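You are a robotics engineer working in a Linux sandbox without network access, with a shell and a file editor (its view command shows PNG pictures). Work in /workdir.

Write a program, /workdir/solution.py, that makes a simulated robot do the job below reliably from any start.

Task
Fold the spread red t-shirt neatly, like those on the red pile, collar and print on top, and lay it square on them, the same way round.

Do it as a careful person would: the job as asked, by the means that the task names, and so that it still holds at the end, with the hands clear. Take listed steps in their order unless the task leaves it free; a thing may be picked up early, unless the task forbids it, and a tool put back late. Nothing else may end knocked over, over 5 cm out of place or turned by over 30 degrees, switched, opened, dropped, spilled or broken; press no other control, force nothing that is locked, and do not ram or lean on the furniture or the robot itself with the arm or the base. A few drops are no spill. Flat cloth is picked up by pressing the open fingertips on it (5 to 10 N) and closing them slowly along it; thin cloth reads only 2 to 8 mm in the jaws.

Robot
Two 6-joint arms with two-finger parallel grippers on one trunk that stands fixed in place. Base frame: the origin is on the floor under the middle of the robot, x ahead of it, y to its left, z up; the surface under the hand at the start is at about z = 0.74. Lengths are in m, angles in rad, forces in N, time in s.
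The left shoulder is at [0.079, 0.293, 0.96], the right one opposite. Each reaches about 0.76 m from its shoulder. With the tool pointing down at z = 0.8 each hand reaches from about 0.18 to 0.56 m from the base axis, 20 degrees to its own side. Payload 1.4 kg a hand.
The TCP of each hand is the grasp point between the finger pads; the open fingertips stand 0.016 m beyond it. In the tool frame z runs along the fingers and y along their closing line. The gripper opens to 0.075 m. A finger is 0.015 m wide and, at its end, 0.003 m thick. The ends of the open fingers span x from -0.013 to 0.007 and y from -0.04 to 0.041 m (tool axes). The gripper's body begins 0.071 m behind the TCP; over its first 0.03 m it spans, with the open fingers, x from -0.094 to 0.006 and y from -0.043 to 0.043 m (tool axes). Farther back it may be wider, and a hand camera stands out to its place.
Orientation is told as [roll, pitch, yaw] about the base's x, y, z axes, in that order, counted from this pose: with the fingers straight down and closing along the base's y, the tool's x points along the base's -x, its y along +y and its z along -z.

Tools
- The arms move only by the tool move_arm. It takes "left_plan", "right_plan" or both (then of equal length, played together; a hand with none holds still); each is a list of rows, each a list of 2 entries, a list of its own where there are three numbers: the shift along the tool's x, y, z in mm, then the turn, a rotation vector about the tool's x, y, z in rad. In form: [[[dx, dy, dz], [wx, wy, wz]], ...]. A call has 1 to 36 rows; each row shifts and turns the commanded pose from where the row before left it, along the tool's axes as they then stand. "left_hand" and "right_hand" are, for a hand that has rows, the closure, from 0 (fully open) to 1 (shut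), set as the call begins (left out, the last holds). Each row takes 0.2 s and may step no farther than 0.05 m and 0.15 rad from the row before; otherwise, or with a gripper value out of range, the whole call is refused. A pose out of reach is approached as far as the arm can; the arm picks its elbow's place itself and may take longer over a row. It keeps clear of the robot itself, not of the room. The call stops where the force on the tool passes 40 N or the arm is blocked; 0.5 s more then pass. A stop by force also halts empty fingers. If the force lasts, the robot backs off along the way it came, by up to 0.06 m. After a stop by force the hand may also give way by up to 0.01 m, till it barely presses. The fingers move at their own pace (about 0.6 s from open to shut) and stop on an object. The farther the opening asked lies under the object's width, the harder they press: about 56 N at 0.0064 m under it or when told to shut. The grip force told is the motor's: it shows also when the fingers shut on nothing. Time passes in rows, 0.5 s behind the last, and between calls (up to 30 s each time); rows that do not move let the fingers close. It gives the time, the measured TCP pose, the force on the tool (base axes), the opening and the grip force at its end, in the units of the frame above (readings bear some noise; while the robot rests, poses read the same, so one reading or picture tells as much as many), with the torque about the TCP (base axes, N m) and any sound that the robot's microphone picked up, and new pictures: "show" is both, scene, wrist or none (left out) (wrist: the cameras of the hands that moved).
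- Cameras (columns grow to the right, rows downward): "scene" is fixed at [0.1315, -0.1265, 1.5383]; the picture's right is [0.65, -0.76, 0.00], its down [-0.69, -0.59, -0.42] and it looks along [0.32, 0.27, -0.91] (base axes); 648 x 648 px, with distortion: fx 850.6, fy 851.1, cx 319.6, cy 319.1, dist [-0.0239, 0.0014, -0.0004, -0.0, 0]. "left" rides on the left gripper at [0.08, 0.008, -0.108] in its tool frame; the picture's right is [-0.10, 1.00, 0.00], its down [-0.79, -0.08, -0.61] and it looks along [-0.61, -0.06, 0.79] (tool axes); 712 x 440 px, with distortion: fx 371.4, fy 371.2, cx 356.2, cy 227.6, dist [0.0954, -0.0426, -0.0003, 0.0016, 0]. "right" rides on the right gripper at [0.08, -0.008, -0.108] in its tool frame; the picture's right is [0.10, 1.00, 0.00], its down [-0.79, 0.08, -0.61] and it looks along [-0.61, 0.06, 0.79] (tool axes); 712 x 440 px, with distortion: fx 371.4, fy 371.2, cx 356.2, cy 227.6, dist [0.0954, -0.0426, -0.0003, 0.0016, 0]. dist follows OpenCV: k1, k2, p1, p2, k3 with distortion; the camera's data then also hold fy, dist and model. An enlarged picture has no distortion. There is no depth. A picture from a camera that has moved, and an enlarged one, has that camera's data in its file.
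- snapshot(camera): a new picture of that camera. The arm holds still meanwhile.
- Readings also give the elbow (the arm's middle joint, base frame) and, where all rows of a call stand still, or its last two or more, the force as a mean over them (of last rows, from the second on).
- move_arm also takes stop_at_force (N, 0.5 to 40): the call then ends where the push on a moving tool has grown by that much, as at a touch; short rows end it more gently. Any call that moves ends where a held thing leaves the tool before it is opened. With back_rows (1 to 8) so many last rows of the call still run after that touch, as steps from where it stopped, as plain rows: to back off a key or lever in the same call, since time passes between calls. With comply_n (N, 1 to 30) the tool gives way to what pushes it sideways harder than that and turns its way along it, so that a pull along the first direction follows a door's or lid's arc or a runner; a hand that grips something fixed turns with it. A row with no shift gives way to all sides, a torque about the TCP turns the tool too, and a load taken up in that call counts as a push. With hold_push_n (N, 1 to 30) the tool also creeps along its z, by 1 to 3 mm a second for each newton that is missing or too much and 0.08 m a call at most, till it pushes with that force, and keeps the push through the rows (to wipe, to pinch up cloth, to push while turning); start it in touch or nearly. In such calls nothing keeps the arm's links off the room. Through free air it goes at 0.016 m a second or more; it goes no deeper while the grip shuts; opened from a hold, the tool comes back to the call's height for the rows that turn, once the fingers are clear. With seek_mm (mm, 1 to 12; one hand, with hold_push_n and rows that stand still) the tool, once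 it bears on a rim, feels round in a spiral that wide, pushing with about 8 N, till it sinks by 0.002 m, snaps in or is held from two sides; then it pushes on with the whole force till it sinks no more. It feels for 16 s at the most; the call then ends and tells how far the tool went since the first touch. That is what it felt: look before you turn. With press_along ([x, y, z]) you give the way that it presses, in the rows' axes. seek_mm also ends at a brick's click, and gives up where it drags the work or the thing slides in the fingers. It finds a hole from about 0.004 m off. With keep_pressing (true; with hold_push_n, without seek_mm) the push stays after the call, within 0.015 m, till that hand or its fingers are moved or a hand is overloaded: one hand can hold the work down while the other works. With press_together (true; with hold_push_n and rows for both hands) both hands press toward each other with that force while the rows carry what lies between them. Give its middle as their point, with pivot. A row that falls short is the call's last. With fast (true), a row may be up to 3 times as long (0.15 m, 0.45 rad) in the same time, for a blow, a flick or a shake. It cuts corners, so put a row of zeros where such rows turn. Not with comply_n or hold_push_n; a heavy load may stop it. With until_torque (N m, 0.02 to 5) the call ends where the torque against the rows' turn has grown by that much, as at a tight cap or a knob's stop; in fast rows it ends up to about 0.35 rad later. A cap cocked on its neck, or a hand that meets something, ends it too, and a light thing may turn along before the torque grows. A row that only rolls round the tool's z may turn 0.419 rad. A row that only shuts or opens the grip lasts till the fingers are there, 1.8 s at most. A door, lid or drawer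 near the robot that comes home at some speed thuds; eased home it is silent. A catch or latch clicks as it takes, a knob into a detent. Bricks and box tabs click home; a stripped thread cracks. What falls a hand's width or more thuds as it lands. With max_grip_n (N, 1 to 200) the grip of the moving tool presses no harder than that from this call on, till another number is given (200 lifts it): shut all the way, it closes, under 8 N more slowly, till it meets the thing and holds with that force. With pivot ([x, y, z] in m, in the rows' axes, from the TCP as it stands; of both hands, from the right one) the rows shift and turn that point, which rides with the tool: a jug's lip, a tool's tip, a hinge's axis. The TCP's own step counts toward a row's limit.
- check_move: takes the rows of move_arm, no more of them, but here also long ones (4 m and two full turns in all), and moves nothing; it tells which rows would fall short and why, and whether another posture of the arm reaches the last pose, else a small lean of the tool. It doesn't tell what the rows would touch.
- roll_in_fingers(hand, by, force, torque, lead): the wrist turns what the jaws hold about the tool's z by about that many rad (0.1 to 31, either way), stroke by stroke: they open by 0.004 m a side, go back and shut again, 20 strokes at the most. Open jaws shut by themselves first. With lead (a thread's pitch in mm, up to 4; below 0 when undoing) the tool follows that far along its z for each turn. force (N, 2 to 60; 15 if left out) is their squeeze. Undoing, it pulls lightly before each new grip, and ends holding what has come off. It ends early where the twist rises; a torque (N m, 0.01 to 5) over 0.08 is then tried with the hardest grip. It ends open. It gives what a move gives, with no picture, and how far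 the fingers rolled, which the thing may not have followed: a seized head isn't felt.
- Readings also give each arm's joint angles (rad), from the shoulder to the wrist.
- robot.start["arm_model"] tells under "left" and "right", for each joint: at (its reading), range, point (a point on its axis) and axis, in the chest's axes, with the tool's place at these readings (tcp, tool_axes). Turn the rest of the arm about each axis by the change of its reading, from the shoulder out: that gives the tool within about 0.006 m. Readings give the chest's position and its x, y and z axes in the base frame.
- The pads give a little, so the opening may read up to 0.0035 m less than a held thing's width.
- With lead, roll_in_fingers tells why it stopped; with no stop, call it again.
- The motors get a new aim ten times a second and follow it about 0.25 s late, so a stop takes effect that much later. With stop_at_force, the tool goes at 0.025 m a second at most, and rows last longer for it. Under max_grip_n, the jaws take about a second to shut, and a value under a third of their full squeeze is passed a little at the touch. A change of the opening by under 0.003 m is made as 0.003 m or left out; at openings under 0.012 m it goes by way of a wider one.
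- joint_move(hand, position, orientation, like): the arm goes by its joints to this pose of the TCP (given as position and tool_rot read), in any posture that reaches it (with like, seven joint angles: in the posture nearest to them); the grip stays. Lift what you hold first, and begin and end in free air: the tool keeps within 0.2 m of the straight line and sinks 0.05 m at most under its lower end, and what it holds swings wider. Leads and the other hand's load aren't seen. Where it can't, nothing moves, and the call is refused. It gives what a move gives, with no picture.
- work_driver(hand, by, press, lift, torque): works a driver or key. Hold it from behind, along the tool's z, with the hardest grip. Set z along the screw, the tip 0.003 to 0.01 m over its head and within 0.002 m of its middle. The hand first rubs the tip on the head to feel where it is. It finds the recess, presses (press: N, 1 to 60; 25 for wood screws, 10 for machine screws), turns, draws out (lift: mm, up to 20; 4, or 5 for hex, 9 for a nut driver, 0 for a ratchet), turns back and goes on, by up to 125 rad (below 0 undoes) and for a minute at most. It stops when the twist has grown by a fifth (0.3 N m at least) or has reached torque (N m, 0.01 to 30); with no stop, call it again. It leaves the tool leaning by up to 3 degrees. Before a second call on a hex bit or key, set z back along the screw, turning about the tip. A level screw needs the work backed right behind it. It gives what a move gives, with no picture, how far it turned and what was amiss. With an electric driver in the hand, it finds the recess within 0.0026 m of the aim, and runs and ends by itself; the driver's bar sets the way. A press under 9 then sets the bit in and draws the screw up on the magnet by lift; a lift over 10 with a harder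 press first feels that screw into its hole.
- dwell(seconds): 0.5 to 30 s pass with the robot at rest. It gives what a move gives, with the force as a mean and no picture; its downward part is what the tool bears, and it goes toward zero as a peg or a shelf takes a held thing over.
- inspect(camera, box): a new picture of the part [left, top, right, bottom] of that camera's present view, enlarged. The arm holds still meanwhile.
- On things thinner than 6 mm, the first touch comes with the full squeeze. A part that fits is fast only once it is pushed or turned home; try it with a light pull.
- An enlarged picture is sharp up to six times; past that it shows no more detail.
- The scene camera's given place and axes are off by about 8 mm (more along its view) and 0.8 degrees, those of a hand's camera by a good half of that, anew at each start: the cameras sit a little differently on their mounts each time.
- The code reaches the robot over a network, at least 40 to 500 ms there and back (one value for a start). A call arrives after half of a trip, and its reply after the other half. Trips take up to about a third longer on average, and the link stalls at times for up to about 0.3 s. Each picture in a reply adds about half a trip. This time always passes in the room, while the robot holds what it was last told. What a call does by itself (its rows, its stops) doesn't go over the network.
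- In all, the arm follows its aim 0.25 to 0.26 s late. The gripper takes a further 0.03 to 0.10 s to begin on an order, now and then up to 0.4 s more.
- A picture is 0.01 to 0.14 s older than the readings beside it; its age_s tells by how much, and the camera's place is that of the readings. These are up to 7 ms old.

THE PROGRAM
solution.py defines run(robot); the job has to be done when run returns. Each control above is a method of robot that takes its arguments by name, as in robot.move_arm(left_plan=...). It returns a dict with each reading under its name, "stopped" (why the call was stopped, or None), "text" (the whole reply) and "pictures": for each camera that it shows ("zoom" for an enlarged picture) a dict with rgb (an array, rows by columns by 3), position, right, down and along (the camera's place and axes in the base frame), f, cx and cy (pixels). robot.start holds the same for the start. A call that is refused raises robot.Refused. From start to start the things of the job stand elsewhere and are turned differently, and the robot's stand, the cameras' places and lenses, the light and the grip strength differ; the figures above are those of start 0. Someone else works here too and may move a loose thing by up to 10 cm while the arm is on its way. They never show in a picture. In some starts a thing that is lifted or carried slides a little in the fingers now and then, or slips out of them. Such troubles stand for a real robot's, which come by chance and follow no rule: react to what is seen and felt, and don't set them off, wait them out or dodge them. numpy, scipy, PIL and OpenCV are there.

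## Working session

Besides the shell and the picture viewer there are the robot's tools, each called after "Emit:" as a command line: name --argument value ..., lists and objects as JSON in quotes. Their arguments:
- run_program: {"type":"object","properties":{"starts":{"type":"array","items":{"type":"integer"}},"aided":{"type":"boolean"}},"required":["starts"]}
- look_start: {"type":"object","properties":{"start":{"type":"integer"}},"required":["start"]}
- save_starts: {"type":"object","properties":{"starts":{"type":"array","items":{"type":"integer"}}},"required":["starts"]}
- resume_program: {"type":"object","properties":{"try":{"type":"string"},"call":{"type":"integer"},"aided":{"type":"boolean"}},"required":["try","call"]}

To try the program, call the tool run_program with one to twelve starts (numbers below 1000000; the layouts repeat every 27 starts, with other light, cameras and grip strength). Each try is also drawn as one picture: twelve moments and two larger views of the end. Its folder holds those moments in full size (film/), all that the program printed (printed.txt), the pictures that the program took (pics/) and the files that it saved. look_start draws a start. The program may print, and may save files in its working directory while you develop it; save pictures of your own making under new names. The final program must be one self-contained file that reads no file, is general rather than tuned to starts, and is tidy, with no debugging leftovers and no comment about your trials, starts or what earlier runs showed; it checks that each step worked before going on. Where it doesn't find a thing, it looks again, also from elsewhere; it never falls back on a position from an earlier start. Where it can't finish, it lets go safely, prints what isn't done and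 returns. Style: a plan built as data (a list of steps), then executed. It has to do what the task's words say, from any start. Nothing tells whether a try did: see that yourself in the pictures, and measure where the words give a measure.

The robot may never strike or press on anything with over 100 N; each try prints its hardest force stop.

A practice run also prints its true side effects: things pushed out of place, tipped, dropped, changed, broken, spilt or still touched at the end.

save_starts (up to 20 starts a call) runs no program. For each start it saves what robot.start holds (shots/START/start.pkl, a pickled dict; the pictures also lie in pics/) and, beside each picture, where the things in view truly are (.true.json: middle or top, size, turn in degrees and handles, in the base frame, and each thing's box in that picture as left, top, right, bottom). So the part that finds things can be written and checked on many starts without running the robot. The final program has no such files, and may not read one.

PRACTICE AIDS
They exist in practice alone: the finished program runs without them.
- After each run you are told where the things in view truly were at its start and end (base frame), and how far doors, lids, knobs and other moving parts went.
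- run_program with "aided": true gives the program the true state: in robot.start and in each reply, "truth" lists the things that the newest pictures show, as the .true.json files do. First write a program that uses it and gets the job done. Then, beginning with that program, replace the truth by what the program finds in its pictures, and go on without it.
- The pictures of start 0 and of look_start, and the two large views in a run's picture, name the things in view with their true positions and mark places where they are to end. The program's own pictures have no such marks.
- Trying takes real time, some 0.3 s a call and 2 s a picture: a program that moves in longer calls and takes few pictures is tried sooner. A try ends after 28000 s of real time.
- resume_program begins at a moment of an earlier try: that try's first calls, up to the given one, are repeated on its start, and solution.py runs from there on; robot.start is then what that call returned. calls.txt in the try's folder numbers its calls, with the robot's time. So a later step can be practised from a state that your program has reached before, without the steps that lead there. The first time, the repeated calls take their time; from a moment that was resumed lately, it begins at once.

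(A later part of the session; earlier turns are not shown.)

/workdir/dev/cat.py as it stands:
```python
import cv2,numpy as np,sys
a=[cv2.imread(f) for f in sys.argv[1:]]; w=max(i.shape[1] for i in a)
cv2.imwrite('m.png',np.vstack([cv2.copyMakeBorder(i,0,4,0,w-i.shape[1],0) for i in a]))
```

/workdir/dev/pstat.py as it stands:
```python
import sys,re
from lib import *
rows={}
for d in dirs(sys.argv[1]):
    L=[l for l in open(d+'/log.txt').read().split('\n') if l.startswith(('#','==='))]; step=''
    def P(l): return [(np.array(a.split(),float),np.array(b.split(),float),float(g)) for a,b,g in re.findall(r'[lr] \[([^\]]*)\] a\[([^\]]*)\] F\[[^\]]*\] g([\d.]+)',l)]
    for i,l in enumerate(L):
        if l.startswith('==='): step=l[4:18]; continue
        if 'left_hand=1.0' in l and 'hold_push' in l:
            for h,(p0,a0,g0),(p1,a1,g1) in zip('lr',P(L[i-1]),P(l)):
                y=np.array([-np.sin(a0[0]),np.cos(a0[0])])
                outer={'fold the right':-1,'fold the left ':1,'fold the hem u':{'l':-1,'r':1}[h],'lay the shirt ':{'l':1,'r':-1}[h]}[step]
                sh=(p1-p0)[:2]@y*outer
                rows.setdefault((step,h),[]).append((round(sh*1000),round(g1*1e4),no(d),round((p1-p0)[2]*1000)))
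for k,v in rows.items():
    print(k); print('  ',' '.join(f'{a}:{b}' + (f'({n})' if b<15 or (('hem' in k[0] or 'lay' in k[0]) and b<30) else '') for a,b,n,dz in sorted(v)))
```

```bash
cd /workdir && cat src/b_vision.py
```

```text
# ---------------------------------------------------------------- shapes

# Half of the spread shirt's outline, as (along, across) from the middle of the hem.
HALF_OUTLINE = np.array([(0, .182), (.29, .182), (.275, .219), (.375, .278), (.452, .148),
                         (.485, .066), (.498, .057), (.487, .03), (.484, 0)])
SHOULDER = 0.47                             # from the hem to where a side fold meets the shoulder
OPEN = 1.0                                  # stands for a fold line that is not there yet


def outline_distances():
    """A map of the signed distance to the spread shirt's outline, in steps of 1 mm."""
    corners = np.vstack([HALF_OUTLINE, HALF_OUTLINE[-2::-1] * [1, -1]]) + [0.2, 0.45]
    inside = cv2.fillPoly(np.zeros((900, 900), np.uint8), [np.int32(corners[:, ::-1] * 1000)], 1)
    depth = [cv2.distanceTransform(m, cv2.DIST_L2, cv2.DIST_MASK_PRECISE) for m in (1 - inside, inside)]
    return cv2.GaussianBlur(depth[0] - depth[1], (0, 0), 1.0) / 1000


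OUTLINE = outline_distances()


class Shape:
    """Something flat that lies on the table: place, heading and sizes in one vector, and its heights."""

    def __init__(self, values, heights):
        self.values = np.array(values, float)
        self.heights = heights

    @property
    def heading(self):
        return self.values[2]

    @property
    def sizes(self):
        return self.values[3:]

    def at(self, along, across=0.0):
        return self.values[:2] + spin(self.heading) @ [along, across]

    def own(self, points):
        return (points - self.values[:2]) @ spin(self.heading)

    def changed(self, values):
        return type(self)(values, self.heights)

    def moved(self, middle, heading):
        """The same shape with its middle and heading as given."""
        return self.changed([*(middle - self.MIDDLE * unit(heading)), heading, *self.sizes])

    def toward(self, other, share):
        """The same shape, this share of the way to the other's place and heading."""
        return self.moved(self.middle + share * (other.middle - self.middle),
                          self.heading + share * (other.heading - self.heading))

    @property
    def middle(self):
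        return self.at(self.MIDDLE)


class Shirt(Shape):
    """The shirt at full length. Sizes: its left and its right fold line, each at hem and shoulder."""

    MIDDLE = 0.255

    def edge(self, side, along):
        """How far from the centre line that side is folded."""
        hem, shoulder = self.sizes[:2] if side > 0 else self.sizes[2:]
        return hem + (shoulder - hem) * along / SHOULDER

    def distance(self, points):
        along, across = self.own(points).T
        spread = map_coordinates(OUTLINE, [along * 1000 + 200, across * 1000 + 450], order=1, mode="nearest")
        return np.max([spread, across - self.edge(1, along), -across - self.edge(-1, along)], axis=0)

    def spread(self):
        return np.where(self.sizes < OPEN / 2, 0.01, 0.0)


class Packet(Shape):
    """A folded shirt or a pile of them, headed toward the collar. Sizes: length, width and flare."""

    MIDDLE = 0.0
    ROUNDING = 0.01

    def edge(self, along):
        """Half the width there."""
        return (self.sizes[1] + self.sizes[2] * along) / 2

    def distance(self, points):
        along, across = self.own(points).T
        off = np.c_[np.abs(along) - self.sizes[0] / 2, np.abs(across) - self.edge(along)] + self.ROUNDING
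        return np.linalg.norm(np.maximum(off, 0), axis=1) + np.minimum(off.max(axis=1), 0) - self.ROUNDING

    def spread(self):
        return np.array([0.015, 0.015, 0.05])


# ---------------------------------------------------------------- seeing

CELL = 0.005
GRID = np.stack(np.meshgrid(np.arange(-0.1, 1.1, CELL), np.arange(-1.0, 0.8, CELL), indexing="ij"), -1)


def fit(misfit, guess, spread, weight, scales=(0.02, 0.008, 0.004, 0.003)):
    """Robust least squares: the values, each within about its spread of the guess, of least misfit."""
    free = np.diag(spread)[spread > 0]
    x = np.zeros(len(free))
    for scale in scales:
        for _ in range(3):
            r = misfit(guess + x @ free)
            J = np.array([misfit(guess + x @ free + 0.01 * step) - r for step in free]).T / 0.01
            w = weight * scale ** 2 / (scale ** 2 + r ** 2) ** 2
            x -= np.linalg.solve(J.T @ (w[:, None] * J) + np.eye(len(x)), J.T @ (w * r) + x)
    return guess + x @ free


class View:
    """One picture: where it shows red cloth and bare table, and the sight lines along their border."""

    def __init__(self, eyes, name, picture, q):
        self.eyes, self.name, self.q = eyes, name, q
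        self.told = np.array(picture["position"]), np.array([picture[k] for k in ("right", "down", "along")]).T
        self.lens = np.array([[picture["f"], 0, picture["cx"]],
                              [0, picture.get("fy", picture["f"]), picture["cy"]], [0, 0, 1]])
        self.distortion = np.array(picture.get("dist", np.zeros(5)), float)
        colour = cv2.GaussianBlur(np.float32(picture["rgb"]), (0, 0), 1.0)
        red, green = colour[..., 0], colour[..., 1]
        cloth = cv2.morphologyEx(np.uint8((red - green) / (red + 8) > 0.36), cv2.MORPH_OPEN, np.ones((3, 3)))
        borders = [c for c in cv2.findContours(cloth, cv2.RETR_EXTERNAL, cv2.CHAIN_APPROX_NONE)[0] if len(c) > 60]
        filled = cv2.drawContours(np.zeros_like(cloth), borders, -1, 1, cv2.FILLED)
        free = self._clear_of_arms(cloth.shape)
        bright = green > 0.5 * np.percentile(green[cloth == 0], 80)
        table = np.uint8(bright & (filled == 0) & free)
        self.kind = np.float32(filled & free) - table
        self.printed = np.float32(bright & (filled > cloth) & free)
        beside_table = cv2.dilate(cv2.erode(table, np.ones((3, 3))), np.ones((9, 9))) & free
        beside_table[:2] = beside_table[-2:] = beside_table[:, :2] = beside_table[:, -2:] = 0
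        pixels = np.vstack([c[:, 0] for c in borders] + [np.zeros((1, 2), int)])
        pixels = pixels[beside_table[pixels[:, 1], pixels[:, 0]] > 0][::5]
        self.lines = np.ones((len(pixels), 3))
        if len(pixels):
            self.lines[:, :2] = cv2.undistortPoints(np.float64(pixels[:, None]), self.lens, self.distortion)[:, 0]

    def _clear_of_arms(self, size):
        free = np.ones(size, np.uint8)
        for hand, arm in self.eyes.planner.arms.items():
            if hand != self.name:
                balls = arm.place((Planner.joints(self.q, hand) + arm.offset)[None])[2][0]
                pixels, depths = self.project(balls)
                for pixel, depth, radius in zip(pixels, depths, RADII):
                    if depth > 0.05 and np.abs(pixel).max() < 2000:
                        cv2.circle(free, np.int32(pixel).tolist(), int(self.lens[0, 0] * (radius + 0.025) / depth), 0, -1)
        return free > 0

    def camera(self, errors=None):
        """The camera's true place and axes, given the errors of its mount and of its arm's joints."""
        errors = self.eyes.errors[self.name] if errors is None else errors
        place, axes = self.told
        if self.name == "scene":
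            return place + errors[:3], turn(errors[3:6]) @ axes
        joints = Planner.joints(self.q, self.name)
        tips, (told, true), _ = self.eyes.planner.arms[self.name].place(np.array([joints, joints + errors[6:]]))
        return tips[1] + true @ (told.T @ (place - tips[0]) + errors[:3]), true @ turn(errors[3:6]) @ told.T @ axes

    def project(self, points):
        place, axes = self.camera()
        x, y, depth = np.moveaxis((points - place) @ axes, -1, 0)
        x, y = x / np.maximum(depth, 1e-3), y / np.maximum(depth, 1e-3)
        r2 = np.minimum(x * x + y * y, 1.6)
        gain = 1 + self.distortion[0] * r2 + self.distortion[1] * r2 ** 2
        return np.stack([x * gain, y * gain], -1) * self.lens.diagonal()[:2] + self.lens[:2, 2], depth

    def from_above(self, image, z):
        """What the image holds for each cell of the grid, taken to lie at that height."""
        pixels = np.float32(np.clip(self.project(np.dstack([GRID, np.full(GRID.shape[:2], z)]))[0], -9999, 9999))
        return cv2.remap(image, pixels[..., 0], pixels[..., 1], cv2.INTER_NEAREST)

    def border(self, heights, errors=None):
        """Where the border's sight lines cross each of these heights."""
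        place, axes = self.camera(errors)
        lines = self.lines @ axes.T
        slope = lines[:, :2] / np.minimum(lines[:, 2:], -0.05)
        return np.array([place[:2] + slope * (z - place[2]) for z in heights])


def clearance(shape, border):
    """By how much each sight line passes the shape; below zero where it cuts into it."""
    return shape.distance(border.reshape(-1, 2)).reshape(border.shape[:2]).min(axis=0)


class Eyes:
    """Calibrates the three cameras and both arms, and finds shapes in their pictures."""

    # Place and turn of a camera on its mount; for a hand also the offsets of its arm's joints.
    SCENE_SPREAD = np.array([0.009] * 3 + [0.012] * 3)
    HAND_SPREAD = np.array([0.004] * 3 + [0.006] * 3 + [0.01, 0.025, 0.03, 0.05, 0.05, 0.08])

    def __init__(self, body):
        self.body, self.planner = body, body.planner
        self.errors = {"scene": np.zeros(6), "left": np.zeros(12), "right": np.zeros(12)}

    def views(self):
        """The pictures that came with the latest reading."""
        return [View(self, name, picture, self.body.posture())
                for name, picture in self.body.reading["pictures"].items()]

    def search(self, views, expected, reach, swing, others=()):
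        """The shape at the place and heading, this near to the expected, that covers the red best."""
        seen = np.sign(sum(v.from_above(v.kind, np.mean(expected.heights)) * (2 if v.name == "scene" else 1)
                           for v in views))
        for other in others:
            seen[other.distance(GRID.reshape(-1, 2)).reshape(seen.shape) < 0.025] = 0
        half = 70
        patch = (np.stack(np.indices((2 * half + 1,) * 2), -1).reshape(-1, 2) - half) * CELL
        middles = GRID[half:-half, half:-half]
        best = (-np.inf, None)
        for heading in expected.heading + np.arange(-swing, swing + 0.01, 0.08):
            distance = expected.moved(np.zeros(2), heading).distance(patch).reshape(2 * half + 1, -1)
            score = cv2.matchTemplate(seen, np.float32(np.where(distance < 0, 1, -1.0 * (distance < 0.02))), cv2.TM_CCORR)
            away = np.linalg.norm(middles - expected.middle, axis=-1)
            score = np.where(away < reach, score - 50 * away, -np.inf)
            cell = np.unravel_index(score.argmax(), score.shape)
            best = max(best, (score[cell], expected.moved(middles[cell], heading)), key=lambda pair: pair[0])
        return best[1]

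    def border(self, views, shape, others=(), within=0.05, focus=None):
        """The border lines that may belong to the shape, and how much each one counts."""
        borders, weights = [], []
        for view in views:
            border = view.border(shape.heights)
            near = np.abs(clearance(shape, border))
            mine = near < within
            for other in others:
                mine &= near < np.abs(clearance(other, view.border(other.heights)))
            if focus is not None:
                mine &= np.linalg.norm(border[0] - focus[0], axis=1) < focus[1]
            place = view.camera()[0]
            slant = np.linalg.norm(border[0] - place[:2], axis=1) / (place[2] - TABLE_Z)
            borders.append(border[:, mine])
            weights.append(((0.3 if view.name == "scene" else 0.1) / (1 + slant ** 4))[mine])
        return np.concatenate(borders, axis=1), np.concatenate(weights)

    def refine(self, views, shape, others=(), spread=None, **options):
        """The shape fitted to the borders in the pictures, and the share of them that it meets."""
        border, weights = self.border(views, shape, others, **options)
        if len(weights) < 20:
            return shape, 0.0
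        spread = np.r_[0.03, 0.03, 0.1, shape.spread()] if spread is None else spread
        shape = shape.changed(fit(lambda v: clearance(shape.changed(v), border), shape.values, spread, weights))
        return shape, weights @ (np.abs(clearance(shape, border)) < 0.008) / weights.sum()

    def calibrate(self, views, shirt, others):
        """Finds the errors of cameras and joints with which all views of the spread shirt agree."""
        parts = {"scene": slice(3, 9), "left": slice(9, 21), "right": slice(21, 33)}
        spread = np.r_[0.05, 0.05, 0.1, self.SCENE_SPREAD, self.HAND_SPREAD, self.HAND_SPREAD]
        mine, weights = [], []
        for view in views:
            border = view.border(shirt.heights)
            near = np.abs(clearance(shirt, border))
            keep = (near < 0.08) & (np.linalg.norm(border[0] - view.camera()[0][:2], axis=1) < 0.65)
            for other in others:
                keep &= near < np.abs(clearance(other, view.border(other.heights)))
            mine.append(keep)
            weights.append(np.full(keep.sum(), 0.3 if view.name == "scene" else 0.1))
        borders = {}

        def misfits(values):
            moved = shirt.changed([*values[:3], *shirt.sizes])
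            for i, view in enumerate(views):
                errors = values[parts[view.name]]
                key = (i, errors.tobytes())
                if key not in borders:
                    borders[key] = view.border(shirt.heights, errors)[:, mine[i]]
                yield clearance(moved, borders[key])

        values = fit(lambda v: np.concatenate(list(misfits(v))), np.r_[shirt.values[:3], np.zeros(30)],
                     spread, np.concatenate(weights), scales=(0.04, 0.02, 0.008, 0.004))
        self.errors = {name: values[part] for name, part in parts.items()}
        for hand, arm in self.planner.arms.items():
            arm.offset = self.errors[hand][6:]
        worst = max(np.median(np.abs(m)) for m in misfits(values) if len(m) > 20)
        return shirt.changed([*values[:3], *shirt.sizes]), worst
```

Emit:
run_program --starts '[1074,1075,1076,1077,1078,1079,1080,1081,1082,1083,1084,1085]' --aided true

```text
start 1074: the program ran to its end; ended at 312 s after 116 calls; force stops 0; side effects: none; picture: runs/028_start1074/film.png
truly, at the start (base frame, m): small red t-shirt middle [0.464, -0.013, 0.742], its own corners (two of the hem, then the upper outer ends) [[0.21, -0.203, 0.742], [0.199, 0.162, 0.743], [0.583, 0.265, 0.743], [0.599, -0.284, 0.743]], the middle of its top edge [0.688, -0.006, 0.742], 100% lying open; folded red t-shirt middle [0.332, -0.461, 0.771], turned -89.0 degrees; folded red t-shirt middle [0.329, -0.458, 0.75], turned -91.0 degrees
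truly, at the end (base frame, m): small red t-shirt middle [0.323, -0.451, 0.796], its own corners (two of the hem, then the upper outer ends) [[0.437, -0.407, 0.788], [0.408, -0.51, 0.797], [0.372, -0.434, 0.787], [0.352, -0.478, 0.806]], the middle of its top edge [0.447, -0.466, 0.783], 27% lying open; folded red t-shirt middle [0.336, -0.457, 0.771], turned -94.0 degrees; folded red t-shirt middle [0.333, -0.462, 0.75], turned -95.0 degrees

start 1075: the program ran to its end; ended at 295 s after 115 calls; force stops 0; side effects: none; picture: runs/028_start1075/film.png
truly, at the start (base frame, m): small red t-shirt middle [0.46, -0.077, 0.742], its own corners (two of the hem, then the upper outer ends) [[0.165, -0.196, 0.742], [0.248, 0.159, 0.743], [0.646, 0.161, 0.743], [0.521, -0.373, 0.743]], the middle of its top edge [0.678, -0.128, 0.742], 100% lying open; folded red t-shirt middle [0.332, -0.561, 0.771], turned -89.0 degrees; folded red t-shirt middle [0.329, -0.558, 0.75], turned -91.0 degrees
truly, at the end (base frame, m): small red t-shirt middle [0.322, -0.556, 0.794], its own corners (two of the hem, then the upper outer ends) [[0.435, -0.509, 0.788], [0.42, -0.63, 0.786], [0.371, -0.55, 0.793], [0.354, -0.561, 0.803]], the middle of its top edge [0.451, -0.548, 0.779], 29% lying open; folded red t-shirt middle [0.329, -0.553, 0.771], turned -91.0 degrees; folded red t-shirt middle [0.327, -0.555, 0.75], turned -93.0 degrees

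start 1076: the program ran to its end; ended at 261 s after 110 calls; force stops 0; side effects: none; picture: runs/028_start1076/film.png
truly, at the start (base frame, m): small red t-shirt middle [0.485, 0.035, 0.742], its own corners (two of the hem, then the upper outer ends) [[0.217, -0.134, 0.742], [0.235, 0.23, 0.743], [0.625, 0.303, 0.743], [0.598, -0.245, 0.743]], the middle of its top edge [0.709, 0.024, 0.742], 100% lying open; folded red t-shirt middle [0.332, -0.461, 0.771], turned -89.0 degrees; folded red t-shirt middle [0.329, -0.458, 0.75], turned -91.0 degrees
truly, at the end (base frame, m): small red t-shirt middle [0.325, -0.459, 0.794], its own corners (two of the hem, then the upper outer ends) [[0.43, -0.435, 0.786], [0.399, -0.521, 0.785], [0.398, -0.489, 0.789], [0.35, -0.497, 0.805]], the middle of its top edge [0.457, -0.476, 0.778], 29% lying open; folded red t-shirt middle [0.334, -0.456, 0.771], turned -93.0 degrees; folded red t-shirt middle [0.331, -0.46, 0.75], turned -95.0 degrees

start 1077: the program ran to its end; ended at 309 s after 116 calls; force stops 0; side effects: none; picture: runs/028_start1077/film.png
truly, at the start (base frame, m): small red t-shirt middle [0.529, -0.121, 0.742], its own corners (two of the hem, then the upper outer ends) [[0.284, -0.323, 0.742], [0.256, 0.041, 0.743], [0.634, 0.163, 0.743], [0.677, -0.384, 0.743]], the middle of its top edge [0.752, -0.103, 0.742], 100% lying open; folded red t-shirt middle [0.382, -0.561, 0.771], turned -89.0 degrees; folded red t-shirt middle [0.379, -0.558, 0.75], turned -91.0 degrees
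truly, at the end (base frame, m): small red t-shirt middle [0.36, -0.559, 0.793], its own corners (two of the hem, then the upper outer ends) [[0.475, -0.467, 0.794], [0.453, -0.645, 0.785], [0.381, -0.538, 0.79], [0.392, -0.589, 0.801]], the middle of its top edge [0.49, -0.566, 0.781], 30% lying open

start 1078: the program ran to its end; ended at 285 s after 115 calls; force stops 0; side effects: none; picture: runs/028_start1078/film.png
truly, at the start (base frame, m): small red t-shirt middle [0.488, -0.076, 0.742], its own corners (two of the hem, then the upper outer ends) [[0.233, -0.265, 0.742], [0.223, 0.099, 0.743], [0.607, 0.202, 0.743], [0.622, -0.347, 0.743]], the middle of its top edge [0.712, -0.07, 0.742], 100% lying open; folded red t-shirt middle [0.332, -0.561, 0.771], turned -89.0 degrees; folded red t-shirt middle [0.329, -0.558, 0.75], turned -91.0 degrees
truly, at the end (base frame, m): small red t-shirt middle [0.325, -0.561, 0.795], its own corners (two of the hem, then the upper outer ends) [[0.434, -0.529, 0.786], [0.422, -0.626, 0.787], [0.379, -0.514, 0.793], [0.383, -0.585, 0.797]], the middle of its top edge [0.449, -0.579, 0.782], 27% lying open; folded red t-shirt middle [0.331, -0.556, 0.771], turned -93.0 degrees

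start 1079: the program ran to its end; ended at 302 s after 116 calls; force stops 0; side effects: none; picture: runs/028_start1079/film.png
truly, at the start (base frame, m): small red t-shirt middle [0.463, 0.093, 0.742], its own corners (two of the hem, then the upper outer ends) [[0.197, -0.081, 0.742], [0.21, 0.283, 0.743], [0.599, 0.363, 0.743], [0.581, -0.186, 0.743]], the middle of its top edge [0.687, 0.085, 0.742], 100% lying open; folded red t-shirt middle [0.332, -0.411, 0.771], turned -89.0 degrees; folded red t-shirt middle [0.329, -0.408, 0.75], turned -91.0 degrees
truly, at the end (base frame, m): small red t-shirt middle [0.333, -0.409, 0.797], its own corners (two of the hem, then the upper outer ends) [[0.44, -0.34, 0.788], [0.416, -0.469, 0.785], [0.388, -0.414, 0.789], [0.37, -0.457, 0.806]], the middle of its top edge [0.458, -0.428, 0.783], 27% lying open; folded red t-shirt middle [0.341, -0.406, 0.771], turned -92.0 degrees; folded red t-shirt middle [0.338, -0.41, 0.75], turned -94.0 degrees

start 1080: the program ran to its end; ended at 282 s after 116 calls; force stops 0; side effects: none; picture: runs/028_start1080/film.png
truly, at the start (base frame, m): small red t-shirt middle [0.491, 0.054, 0.742], its own corners (two of the hem, then the upper outer ends) [[0.21, -0.093, 0.742], [0.257, 0.268, 0.743], [0.653, 0.309, 0.743], [0.581, -0.235, 0.743]], the middle of its top edge [0.713, 0.024, 0.742], 100% lying open; folded red t-shirt middle [0.332, -0.411, 0.771], turned -89.0 degrees; folded red t-shirt middle [0.329, -0.408, 0.75], turned -91.0 degrees
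truly, at the end (base frame, m): small red t-shirt middle [0.316, -0.403, 0.794], its own corners (two of the hem, then the upper outer ends) [[0.429, -0.338, 0.786], [0.41, -0.471, 0.794], [0.382, -0.392, 0.79], [0.36, -0.438, 0.798]], the middle of its top edge [0.446, -0.391, 0.781], 29% lying open; folded red t-shirt middle [0.326, -0.41, 0.771], turned -90.0 degrees; folded red t-shirt middle [0.324, -0.41, 0.75], turned -93.0 degrees

start 1081: the program ran to its end; ended at 301 s after 114 calls; force stops 0; side effects: none; picture: runs/028_start1081/film.png
truly, at the start (base frame, m): small red t-shirt middle [0.467, 0.059, 0.742], its own corners (two of the hem, then the upper outer ends) [[0.246, -0.17, 0.742], [0.177, 0.189, 0.743], [0.54, 0.352, 0.743], [0.643, -0.187, 0.743]], the middle of its top edge [0.687, 0.101, 0.742], 100% lying open; folded red t-shirt middle [0.332, -0.411, 0.771], turned -89.0 degrees; folded red t-shirt middle [0.329, -0.408, 0.75], turned -91.0 degrees
truly, at the end (base frame, m): small red t-shirt middle [0.321, -0.401, 0.796], its own corners (two of the hem, then the upper outer ends) [[0.437, -0.313, 0.79], [0.409, -0.488, 0.785], [0.359, -0.387, 0.789], [0.397, -0.408, 0.794]], the middle of its top edge [0.445, -0.408, 0.783], 29% lying open; folded red t-shirt middle [0.325, -0.404, 0.771], turned -90.0 degrees; folded red t-shirt middle [0.323, -0.406, 0.75], turned -93.0 degrees

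start 1082: the program ran to its end; ended at 309 s after 117 calls; force stops 0; side effects: none; picture: runs/028_start1082/film.png
truly, at the start (base frame, m): small red t-shirt middle [0.49, 0.011, 0.742], its own corners (two of the hem, then the upper outer ends) [[0.242, -0.186, 0.742], [0.22, 0.178, 0.743], [0.6, 0.293, 0.743], [0.633, -0.255, 0.743]], the middle of its top edge [0.714, 0.025, 0.742], 100% lying open; folded red t-shirt middle [0.332, -0.461, 0.771], turned -89.0 degrees; folded red t-shirt middle [0.329, -0.458, 0.75], turned -91.0 degrees
truly, at the end (base frame, m): small red t-shirt middle [0.319, -0.45, 0.795], its own corners (two of the hem, then the upper outer ends) [[0.431, -0.411, 0.79], [0.416, -0.52, 0.791], [0.38, -0.487, 0.793], [0.336, -0.464, 0.799]], the middle of its top edge [0.435, -0.476, 0.784], 28% lying open; folded red t-shirt middle [0.322, -0.454, 0.75], turned -95.0 degrees

start 1083: the program ran to its end; ended at 323 s after 115 calls; force stops 0; side effects: none; picture: runs/028_start1083/film.png
truly, at the start (base frame, m): small red t-shirt middle [0.467, 0.096, 0.742], its own corners (two of the hem, then the upper outer ends) [[0.216, -0.098, 0.742], [0.199, 0.267, 0.743], [0.581, 0.376, 0.743], [0.606, -0.172, 0.743]], the middle of its top edge [0.691, 0.106, 0.742], 100% lying open; folded red t-shirt middle [0.382, -0.411, 0.771], turned -89.0 degrees; folded red t-shirt middle [0.379, -0.408, 0.75], turned -91.0 degrees
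truly, at the end (base frame, m): small red t-shirt middle [0.376, -0.413, 0.795], its own corners (two of the hem, then the upper outer ends) [[0.49, -0.36, 0.786], [0.453, -0.487, 0.786], [0.429, -0.408, 0.791], [0.419, -0.446, 0.809]], the middle of its top edge [0.504, -0.409, 0.771], 28% lying open; folded red t-shirt middle [0.375, -0.413, 0.771], turned -92.0 degrees; folded red t-shirt middle [0.372, -0.415, 0.75], turned -94.0 degrees

start 1084: the program ran to its end; ended at 340 s after 115 calls; force stops 0; side effects: none; picture: runs/028_start1084/film.png
truly, at the start (base frame, m): small red t-shirt middle [0.486, 0.088, 0.742], its own corners (two of the hem, then the upper outer ends) [[0.179, 0.008, 0.742], [0.307, 0.349, 0.743], [0.702, 0.3, 0.743], [0.509, -0.214, 0.743]], the middle of its top edge [0.696, 0.009, 0.742], 100% lying open; folded red t-shirt middle [0.332, -0.411, 0.771], turned -89.0 degrees; folded red t-shirt middle [0.329, -0.408, 0.75], turned -91.0 degrees
truly, at the end (base frame, m): small red t-shirt middle [0.307, -0.4, 0.793], its own corners (two of the hem, then the upper outer ends) [[0.418, -0.337, 0.786], [0.409, -0.487, 0.785], [0.343, -0.396, 0.787], [0.337, -0.425, 0.799]], the middle of its top edge [0.436, -0.413, 0.783], 30% lying open; folded red t-shirt middle [0.325, -0.4, 0.771], turned -91.0 degrees; folded red t-shirt middle [0.323, -0.402, 0.75], turned -94.0 degrees

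start 1085: the program ran to its end; ended at 305 s after 118 calls; force stops 0; side effects: none; picture: runs/028_start1085/film.png
truly, at the start (base frame, m): small red t-shirt middle [0.456, -0.009, 0.742], its own corners (two of the hem, then the upper outer ends) [[0.228, -0.23, 0.742], [0.171, 0.13, 0.743], [0.538, 0.282, 0.743], [0.624, -0.26, 0.743]], the middle of its top edge [0.677, 0.027, 0.742], 100% lying open; folded red t-shirt middle [0.332, -0.511, 0.771], turned -89.0 degrees; folded red t-shirt middle [0.329, -0.508, 0.75], turned -91.0 degrees
truly, at the end (base frame, m): small red t-shirt middle [0.312, -0.5, 0.793], its own corners (two of the hem, then the upper outer ends) [[0.417, -0.434, 0.786], [0.411, -0.593, 0.787], [0.345, -0.497, 0.788], [0.373, -0.478, 0.791]], the middle of its top edge [0.44, -0.5, 0.777], 29% lying open
```

```bash
cd /workdir/dev && python3 stage.py 028 'lay the shirt' laid last 4 0.001 -0.17,0.17,-0.165,0.165 && python3 dstat.py 028 | grep laid; python3 pstat.py 028
```

```text
      laid neck [111, 2] mid [-13, 6] corners [[97, -99], [111, 96], [-115, 103], [-123, -86]] top 0.821 est [-11, 0]
      laid neck [120, 18] mid [-7, 0] corners [[-103, -99], [127, -74], [100, 114], [-122, 93]] top 0.82 est [-4, -6]
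      laid neck [123, -10] mid [-9, -3] corners [[107, -110], [124, 92], [-112, 101], [-129, -89]] top 0.816 est [-10, 1]
      laid neck [121, 1] mid [-9, -6] corners [[-109, -114], [120, -93], [102, 109], [-125, 90]] top 0.814 est [-1, -2]
      laid neck [118, -10] mid [-6, -5] corners [[-112, -101], [111, -104], [114, 92], [-114, 84]] top 0.82 est [-5, -2]
      laid neck [118, -11] mid [-8, -4] corners [[-120, -88], [110, -103], [110, 93], [-112, 89]] top 0.822 est [-10, -6]
      laid neck [117, 25] mid [-11, 7] corners [[-112, -95], [94, -104], [97, 124], [-117, 107]] top 0.825 est [-9, 3]
      laid neck [119, 4] mid [-5, 3] corners [[-114, -97], [120, -90], [105, 116], [-124, 88]] top 0.818 est [-22, 0]
      laid neck [109, -15] mid [-7, 1] corners [[95, -115], [113, 97], [-105, 108], [-121, -91]] top 0.815 est [-7, 8]
      laid neck [127, 15] mid [0, 1] corners [[-112, -99], [127, -88], [112, 112], [-108, 94]] top 0.818 est [-16, 3]
      laid neck [111, -5] mid [-18, -2] corners [[-123, -104], [98, -105], [100, 98], [-120, 105]] top 0.818 est [-10, 1]
      laid neck [122, 15] mid [-6, 7] corners [[-113, -94], [124, -79], [110, 107], [-121, 105]] top 0.814 est [-4, 3]
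('fold the right', 'l')
   -13:20 -11:20 -11:24 -9:19 -9:20 -8:12(1081) -8:22 -7:19 -7:20 -7:22 -7:24 -5:22
('fold the right', 'r')
   -18:20 -18:21 -17:19 -17:20 -17:20 -17:23 -16:22 -16:22 -16:22 -16:22 -16:24 -14:27
('fold the left ', 'l')
   -19:20 -19:24 -18:23 -17:20 -17:20 -17:20 -17:20 -17:20 -17:21 -17:22 -16:21 -15:21
('fold the left ', 'r')
   -10:20 -10:24 -9:21 -9:22 -9:22 -8:22 -7:20 -7:20 -7:24 -6:22 -5:20 -4:19
('fold the hem u', 'l')
   -14:37 -13:28(1080) -11:42 -7:34 -7:40 -6:30 -6:35 -6:42 -5:22(1083) -5:45 -4:30 -4:37
('fold the hem u', 'r')
   -14:36 -13:26(1084) -12:35 -7:31 -6:32 -6:33 -6:34 -6:37 -5:23(1085) -5:28(1079) -5:35 -4:33
('lay the shirt ', 'l')
   -21:67 -19:87 -16:44 -16:62 -16:75 -13:45 -13:70 -13:89 -12:37 -11:53 -11:59 -9:40
('lay the shirt ', 'r')
   -14:54 -14:56 -14:62 -13:59 -13:63 -12:48 -12:57 -11:51 -9:38 -9:53 -6:43 -6:55
```

View /workdir/dev/m.png

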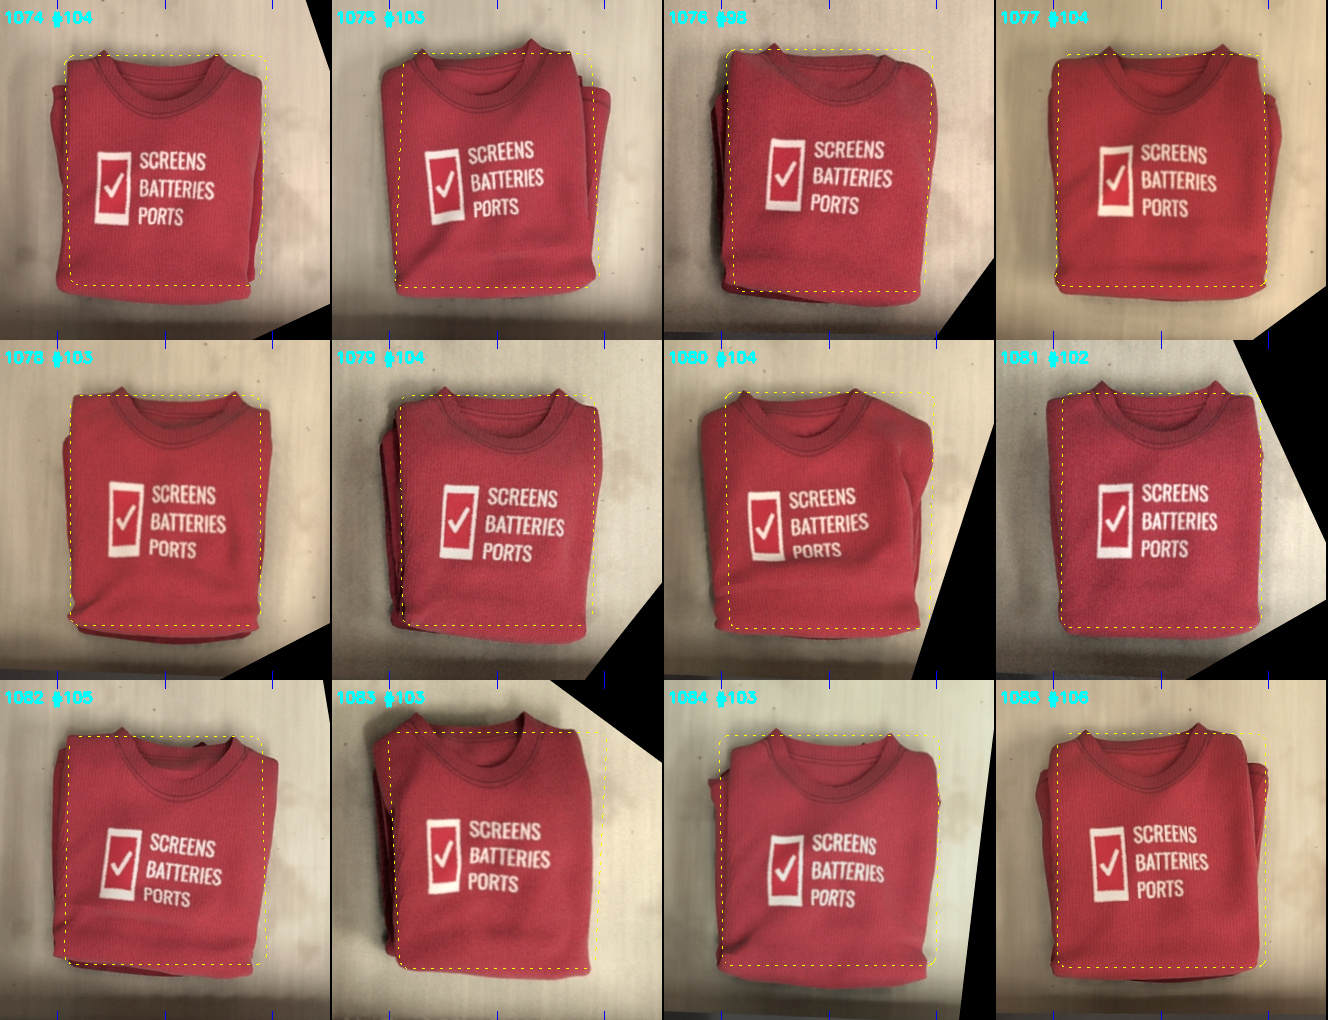

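```bash
cd /workdir && grep -h "truth end" runs/028_start107[4-7]/log.txt | cut -c1-1200; ls runs/028_start1074 runs/028_start1074/film; cat dev/dstat.py; cat dev/stage.py
```

```text
    truth end {'name': 'small red t-shirt', 'centre': [0.323, -0.451, 0.796], 'corners': [[0.423, -0.566, 0.787], [0.456, -0.373, 0.795], [0.231, -0.344, 0.802], [0.205, -0.532, 0.802]], 'top_z': 0.821, 'own_corners': [[0.437, -0.407, 0.788], [0.408, -0.51, 0.797], [0.372, -0.434, 0.787], [0.352, -0.478, 0.806]], 'lies_open': 0.27, 'neck': [0.447, -0.466, 0.783]}
    truth end {'name': 'small red t-shirt', 'centre': [0.322, -0.556, 0.794], 'corners': [[0.218, -0.648, 0.813], [0.45, -0.64, 0.788], [0.439, -0.451, 0.779], [0.216, -0.452, 0.8]], 'top_z': 0.82, 'own_corners': [[0.435, -0.509, 0.788], [0.42, -0.63, 0.786], [0.371, -0.55, 0.793], [0.354, -0.561, 0.803]], 'lies_open': 0.29, 'neck': [0.451, -0.548, 0.779]}
    truth end {'name': 'small red t-shirt', 'centre': [0.325, -0.459, 0.794], 'corners': [[0.433, -0.574, 0.777], [0.464, -0.374, 0.788], [0.23, -0.348, 0.798], [0.2, -0.537, 0.791]], 'top_z': 0.816, 'own_corners': [[0.43, -0.435, 0.786], [0.399, -0.521, 0.785], [0.398, -0.489, 0.789], [0.35, -0.497, 0.805]], 'lies_open': 0.29, 'neck': [0.457, -0.476, 0.778]}
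    truth end {'name': 'small red t-shirt', 'centre': [0.36, -0.559, 0.793], 'corners': [[0.479, -0.659, 0.791], [0.482, -0.456, 0.794], [0.255, -0.45, 0.797], [0.249, -0.656, 0.808]], 'top_z': 0.814, 'own_corners': [[0.475, -0.467, 0.794], [0.453, -0.645, 0.785], [0.381, -0.538, 0.79], [0.392, -0.589, 0.801]], 'lies_open': 0.3, 'neck': [0.49, -0.566, 0.781]}
runs/028_start1074:
calls.txt
film
film.png
log.txt
pics
printed.txt
solution.py
v

runs/028_start1074/film:
00_0s.png
01_23s.png
02_48s.png
03_64s.png
04_88s.png
05_109s.png
06_141s.png
07_168s.png
08_202s.png
09_252s.png
10_272s.png
11_312s.png
import sys,re
from lib import *
def I(x): return np.round(np.array(x)*1000).astype(int).tolist()
print('neck (x,y,z) relative to the middle of the hands | hands: dx(l-r), dy, dz | gaps')
for d in dirs(sys.argv[1]):
    g=code(d+'/solution.py'); cur=''; got={}
    for nt in notes(d):
        if nt['what'].startswith('==='): cur=nt['what']
        elif 'lay the' in cur: got[nt['what']]=nt
    if 'draped' not in got: continue
    calls=[]
    with open(d+'/v/calls.pkl','rb') as f:
        while True:
            try: calls.append(pickle.load(f))
            except EOFError: break
    e=eyes(g,d,got['draped']); out=[]
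    for w in ('hover','pinched','hanging','beyond','draped'):
        if w not in got: continue
        nt=got[w]; e.body.reading=calls[nt['n']-1][1]; l,r=e.body.tip('left'),e.body.tip('right')
        t=nt['truth'].get('small red t-shirt')
        if t: out.append(f"{w[:4]} {I(np.array(t['neck'])-(l+r)/2)} h{I(l-r)}")
    nt=got['laid']; t=nt['truth']['small red t-shirt']; p=[v for k,v in nt['truth'].items() if 'folded' in k][0]
    c=np.array(t['corners'])[:,:2]-p['centre'][:2]
    print(no(d),' '.join(out),'gap',I([e.body.gap(h)*10 for h in ('left','right')]),'\n      laid neck',I(np.array(t['neck'][:2])-p['centre'][:2]),'mid',I(np.array(t['centre'][:2])-p['centre'][:2]),'corners',I(c),'top',t['top_z'],'est',I(np.array(nt['shapes'][1][1][:2])-p['centre'][:2]))
# stage.py RUN 'step text' what which(first|last) cols res box [cam]
from lib import *
run,step,what,which,cols,res,box=sys.argv[1:8]; cam=sys.argv[8] if len(sys.argv)>8 else 'scene'
box=[float(v) for v in box.split(',')]; res=float(res); ims=[]
for d in dirs(run):
    g=code(d+'/solution.py')
    for st in step.split('|'):
        cur=None; sel=[]
        for nt in notes(d):
            if nt['what'].startswith('==='): cur=nt['what']
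            elif st in cur and nt['what']==what: sel.append(nt)
        if not sel: continue
        for nt in (sel if which=='all' else [sel[0 if which=='first' else -1]]):
            e=eyes(g,d,nt); s=shape(g,nt['shapes'][0]); n=nt['n']
            while not os.path.exists(f'{d}/v/{n:03d}_{cam}.png'): n-=1
            v=[v for v in views(e,d,n) if v.name==cam][0]
            im,P=rect(v,s.values[:2],s.heading,box,np.mean(s.heights),res); im=bright(im)
            if not os.environ.get('BARE'):
                dist=s.distance(P.reshape(-1,2)).reshape(P.shape[:2]); edge=(np.abs(dist)<res*0.5)&((np.indices(dist.shape).sum(0)//3)%3==0); im[edge]=(0,255,255)
            for c in (-0.1075,0,0.1075):
                x=int((box[3]-c)/res); cv2.line(im,(x,0),(x,8),(255,0,0),1); cv2.line(im,(x,im.shape[0]-9),(x,im.shape[0]),(255,0,0),1)
            cv2.putText(im,f'{no(d)} #{n}',(3,22),0,.5,(255,255,0),2); ims.append(im)
tile(ims,int(cols))
```

View /workdir/runs/028_start1074/film.png

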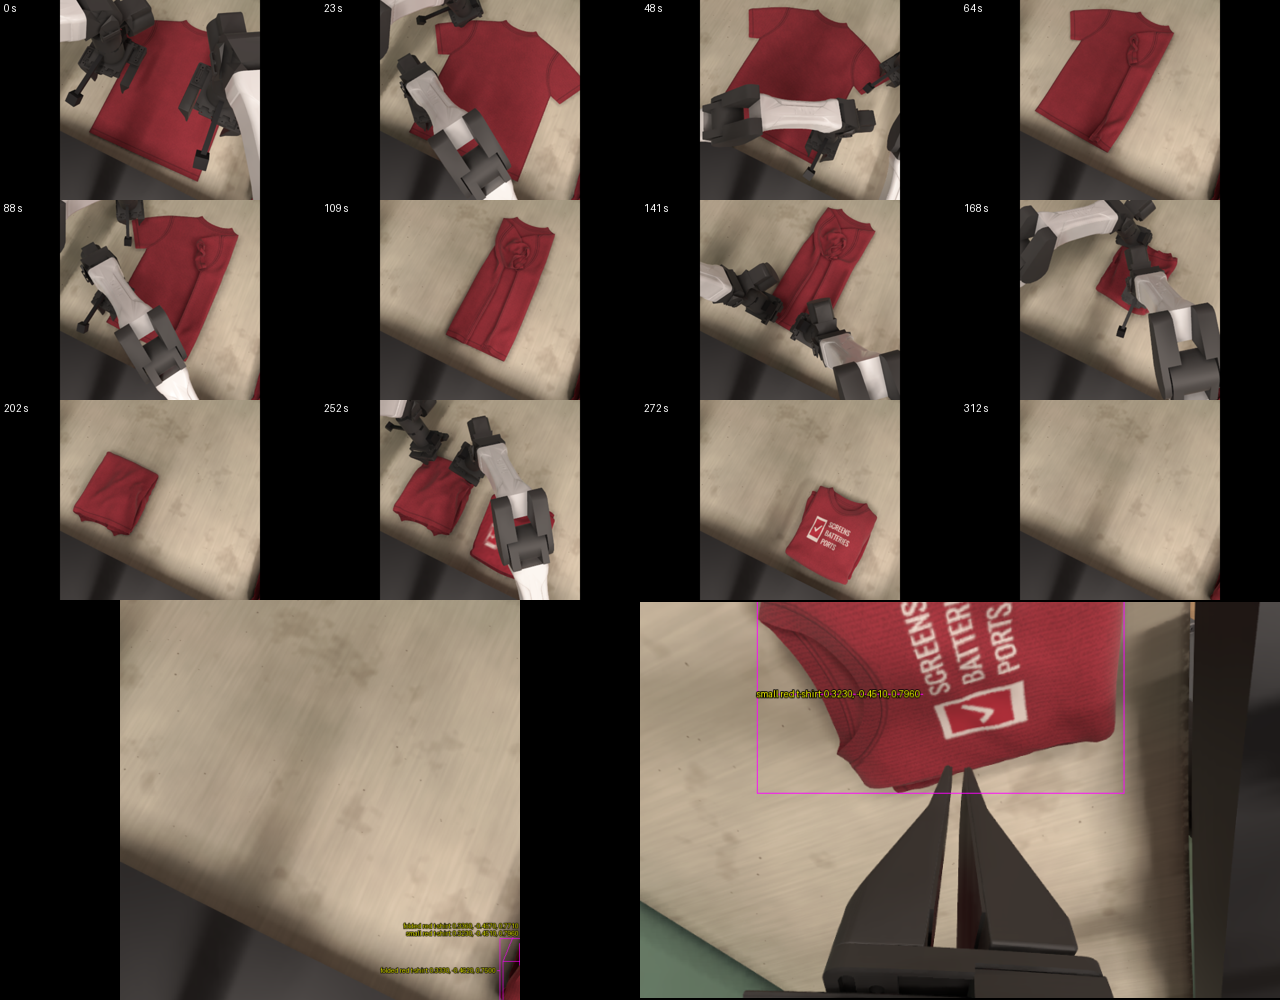

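```bash
cd /workdir/dev && cat seq.py | head -30; python3 seq.py 028 1074,1075,1076,1077,1078,1079,1080,1081 'lay the' sides left,right 0.47
```

```text
# seq.py RUN starts step notes cam scale
from lib import *
run,starts,step,whats,cams,sc=sys.argv[1:7]; ims=[]; whats=whats.split(','); cams=cams.split(',')
for d in dirs(run):
    if str(no(d)) not in starts.split(','): continue
    cur=''; got={}
    for nt in notes(d):
        if nt['what'].startswith('==='): cur=nt['what']
        elif step in cur: got[nt['what']]=nt['n']
    for w in whats:
        for cam in cams:
            n=got.get(w,0)
            while n>0 and not os.path.exists(f'{d}/v/{n:03d}_{cam}.png'): n-=1
            im=cv2.imread(f'{d}/v/{n:03d}_{cam}.png') if n else np.zeros((100,100,3),np.uint8)
            im=cv2.resize(bright(im),None,fx=float(sc),fy=float(sc),interpolation=cv2.INTER_AREA); cv2.putText(im,f'{no(d)} {w} #{n}',(3,16),0,.5,(255,255,0),2); ims.append(im)
tile(ims,len(whats)*len(cams))
```

View /workdir/dev/m.png

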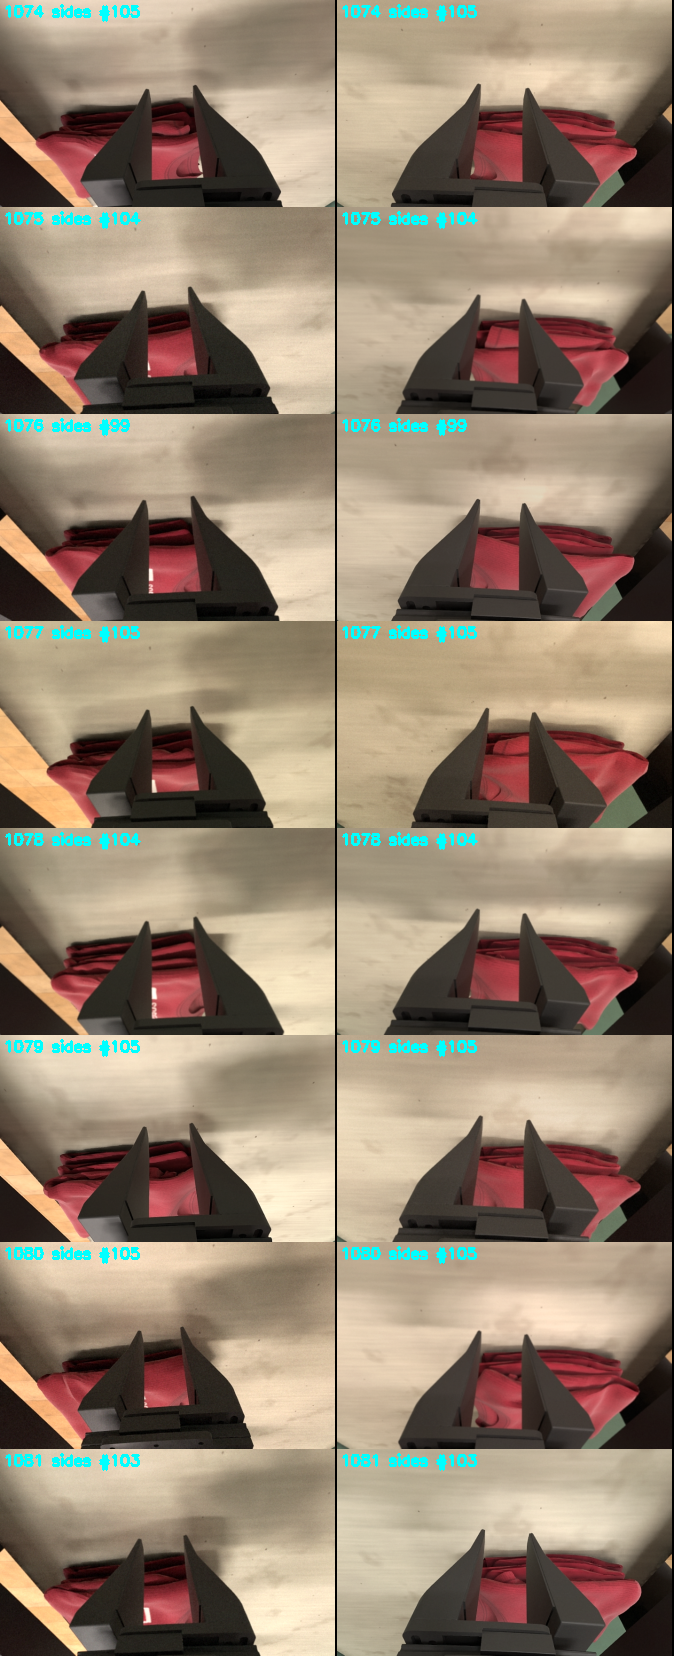

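```bash
cd /workdir/dev && python3 stage.py 028 'fold the left' look last 6 0.0017 -0.03,0.53,-0.19,0.2 && cp m.png m1.png && BARE=1 python3 stage.py 028 'fold the hem' look last 6 0.0017 -0.16,0.17,-0.19,0.2 && cp m.png m2.png && BARE=1 python3 stage.py 028 'lay the' look first 6 0.0017 -0.16,0.17,-0.19,0.2 && cp m.png m3.png && python3 cat.py m1.png m2.png m3.png
```

```text
(no output)
```

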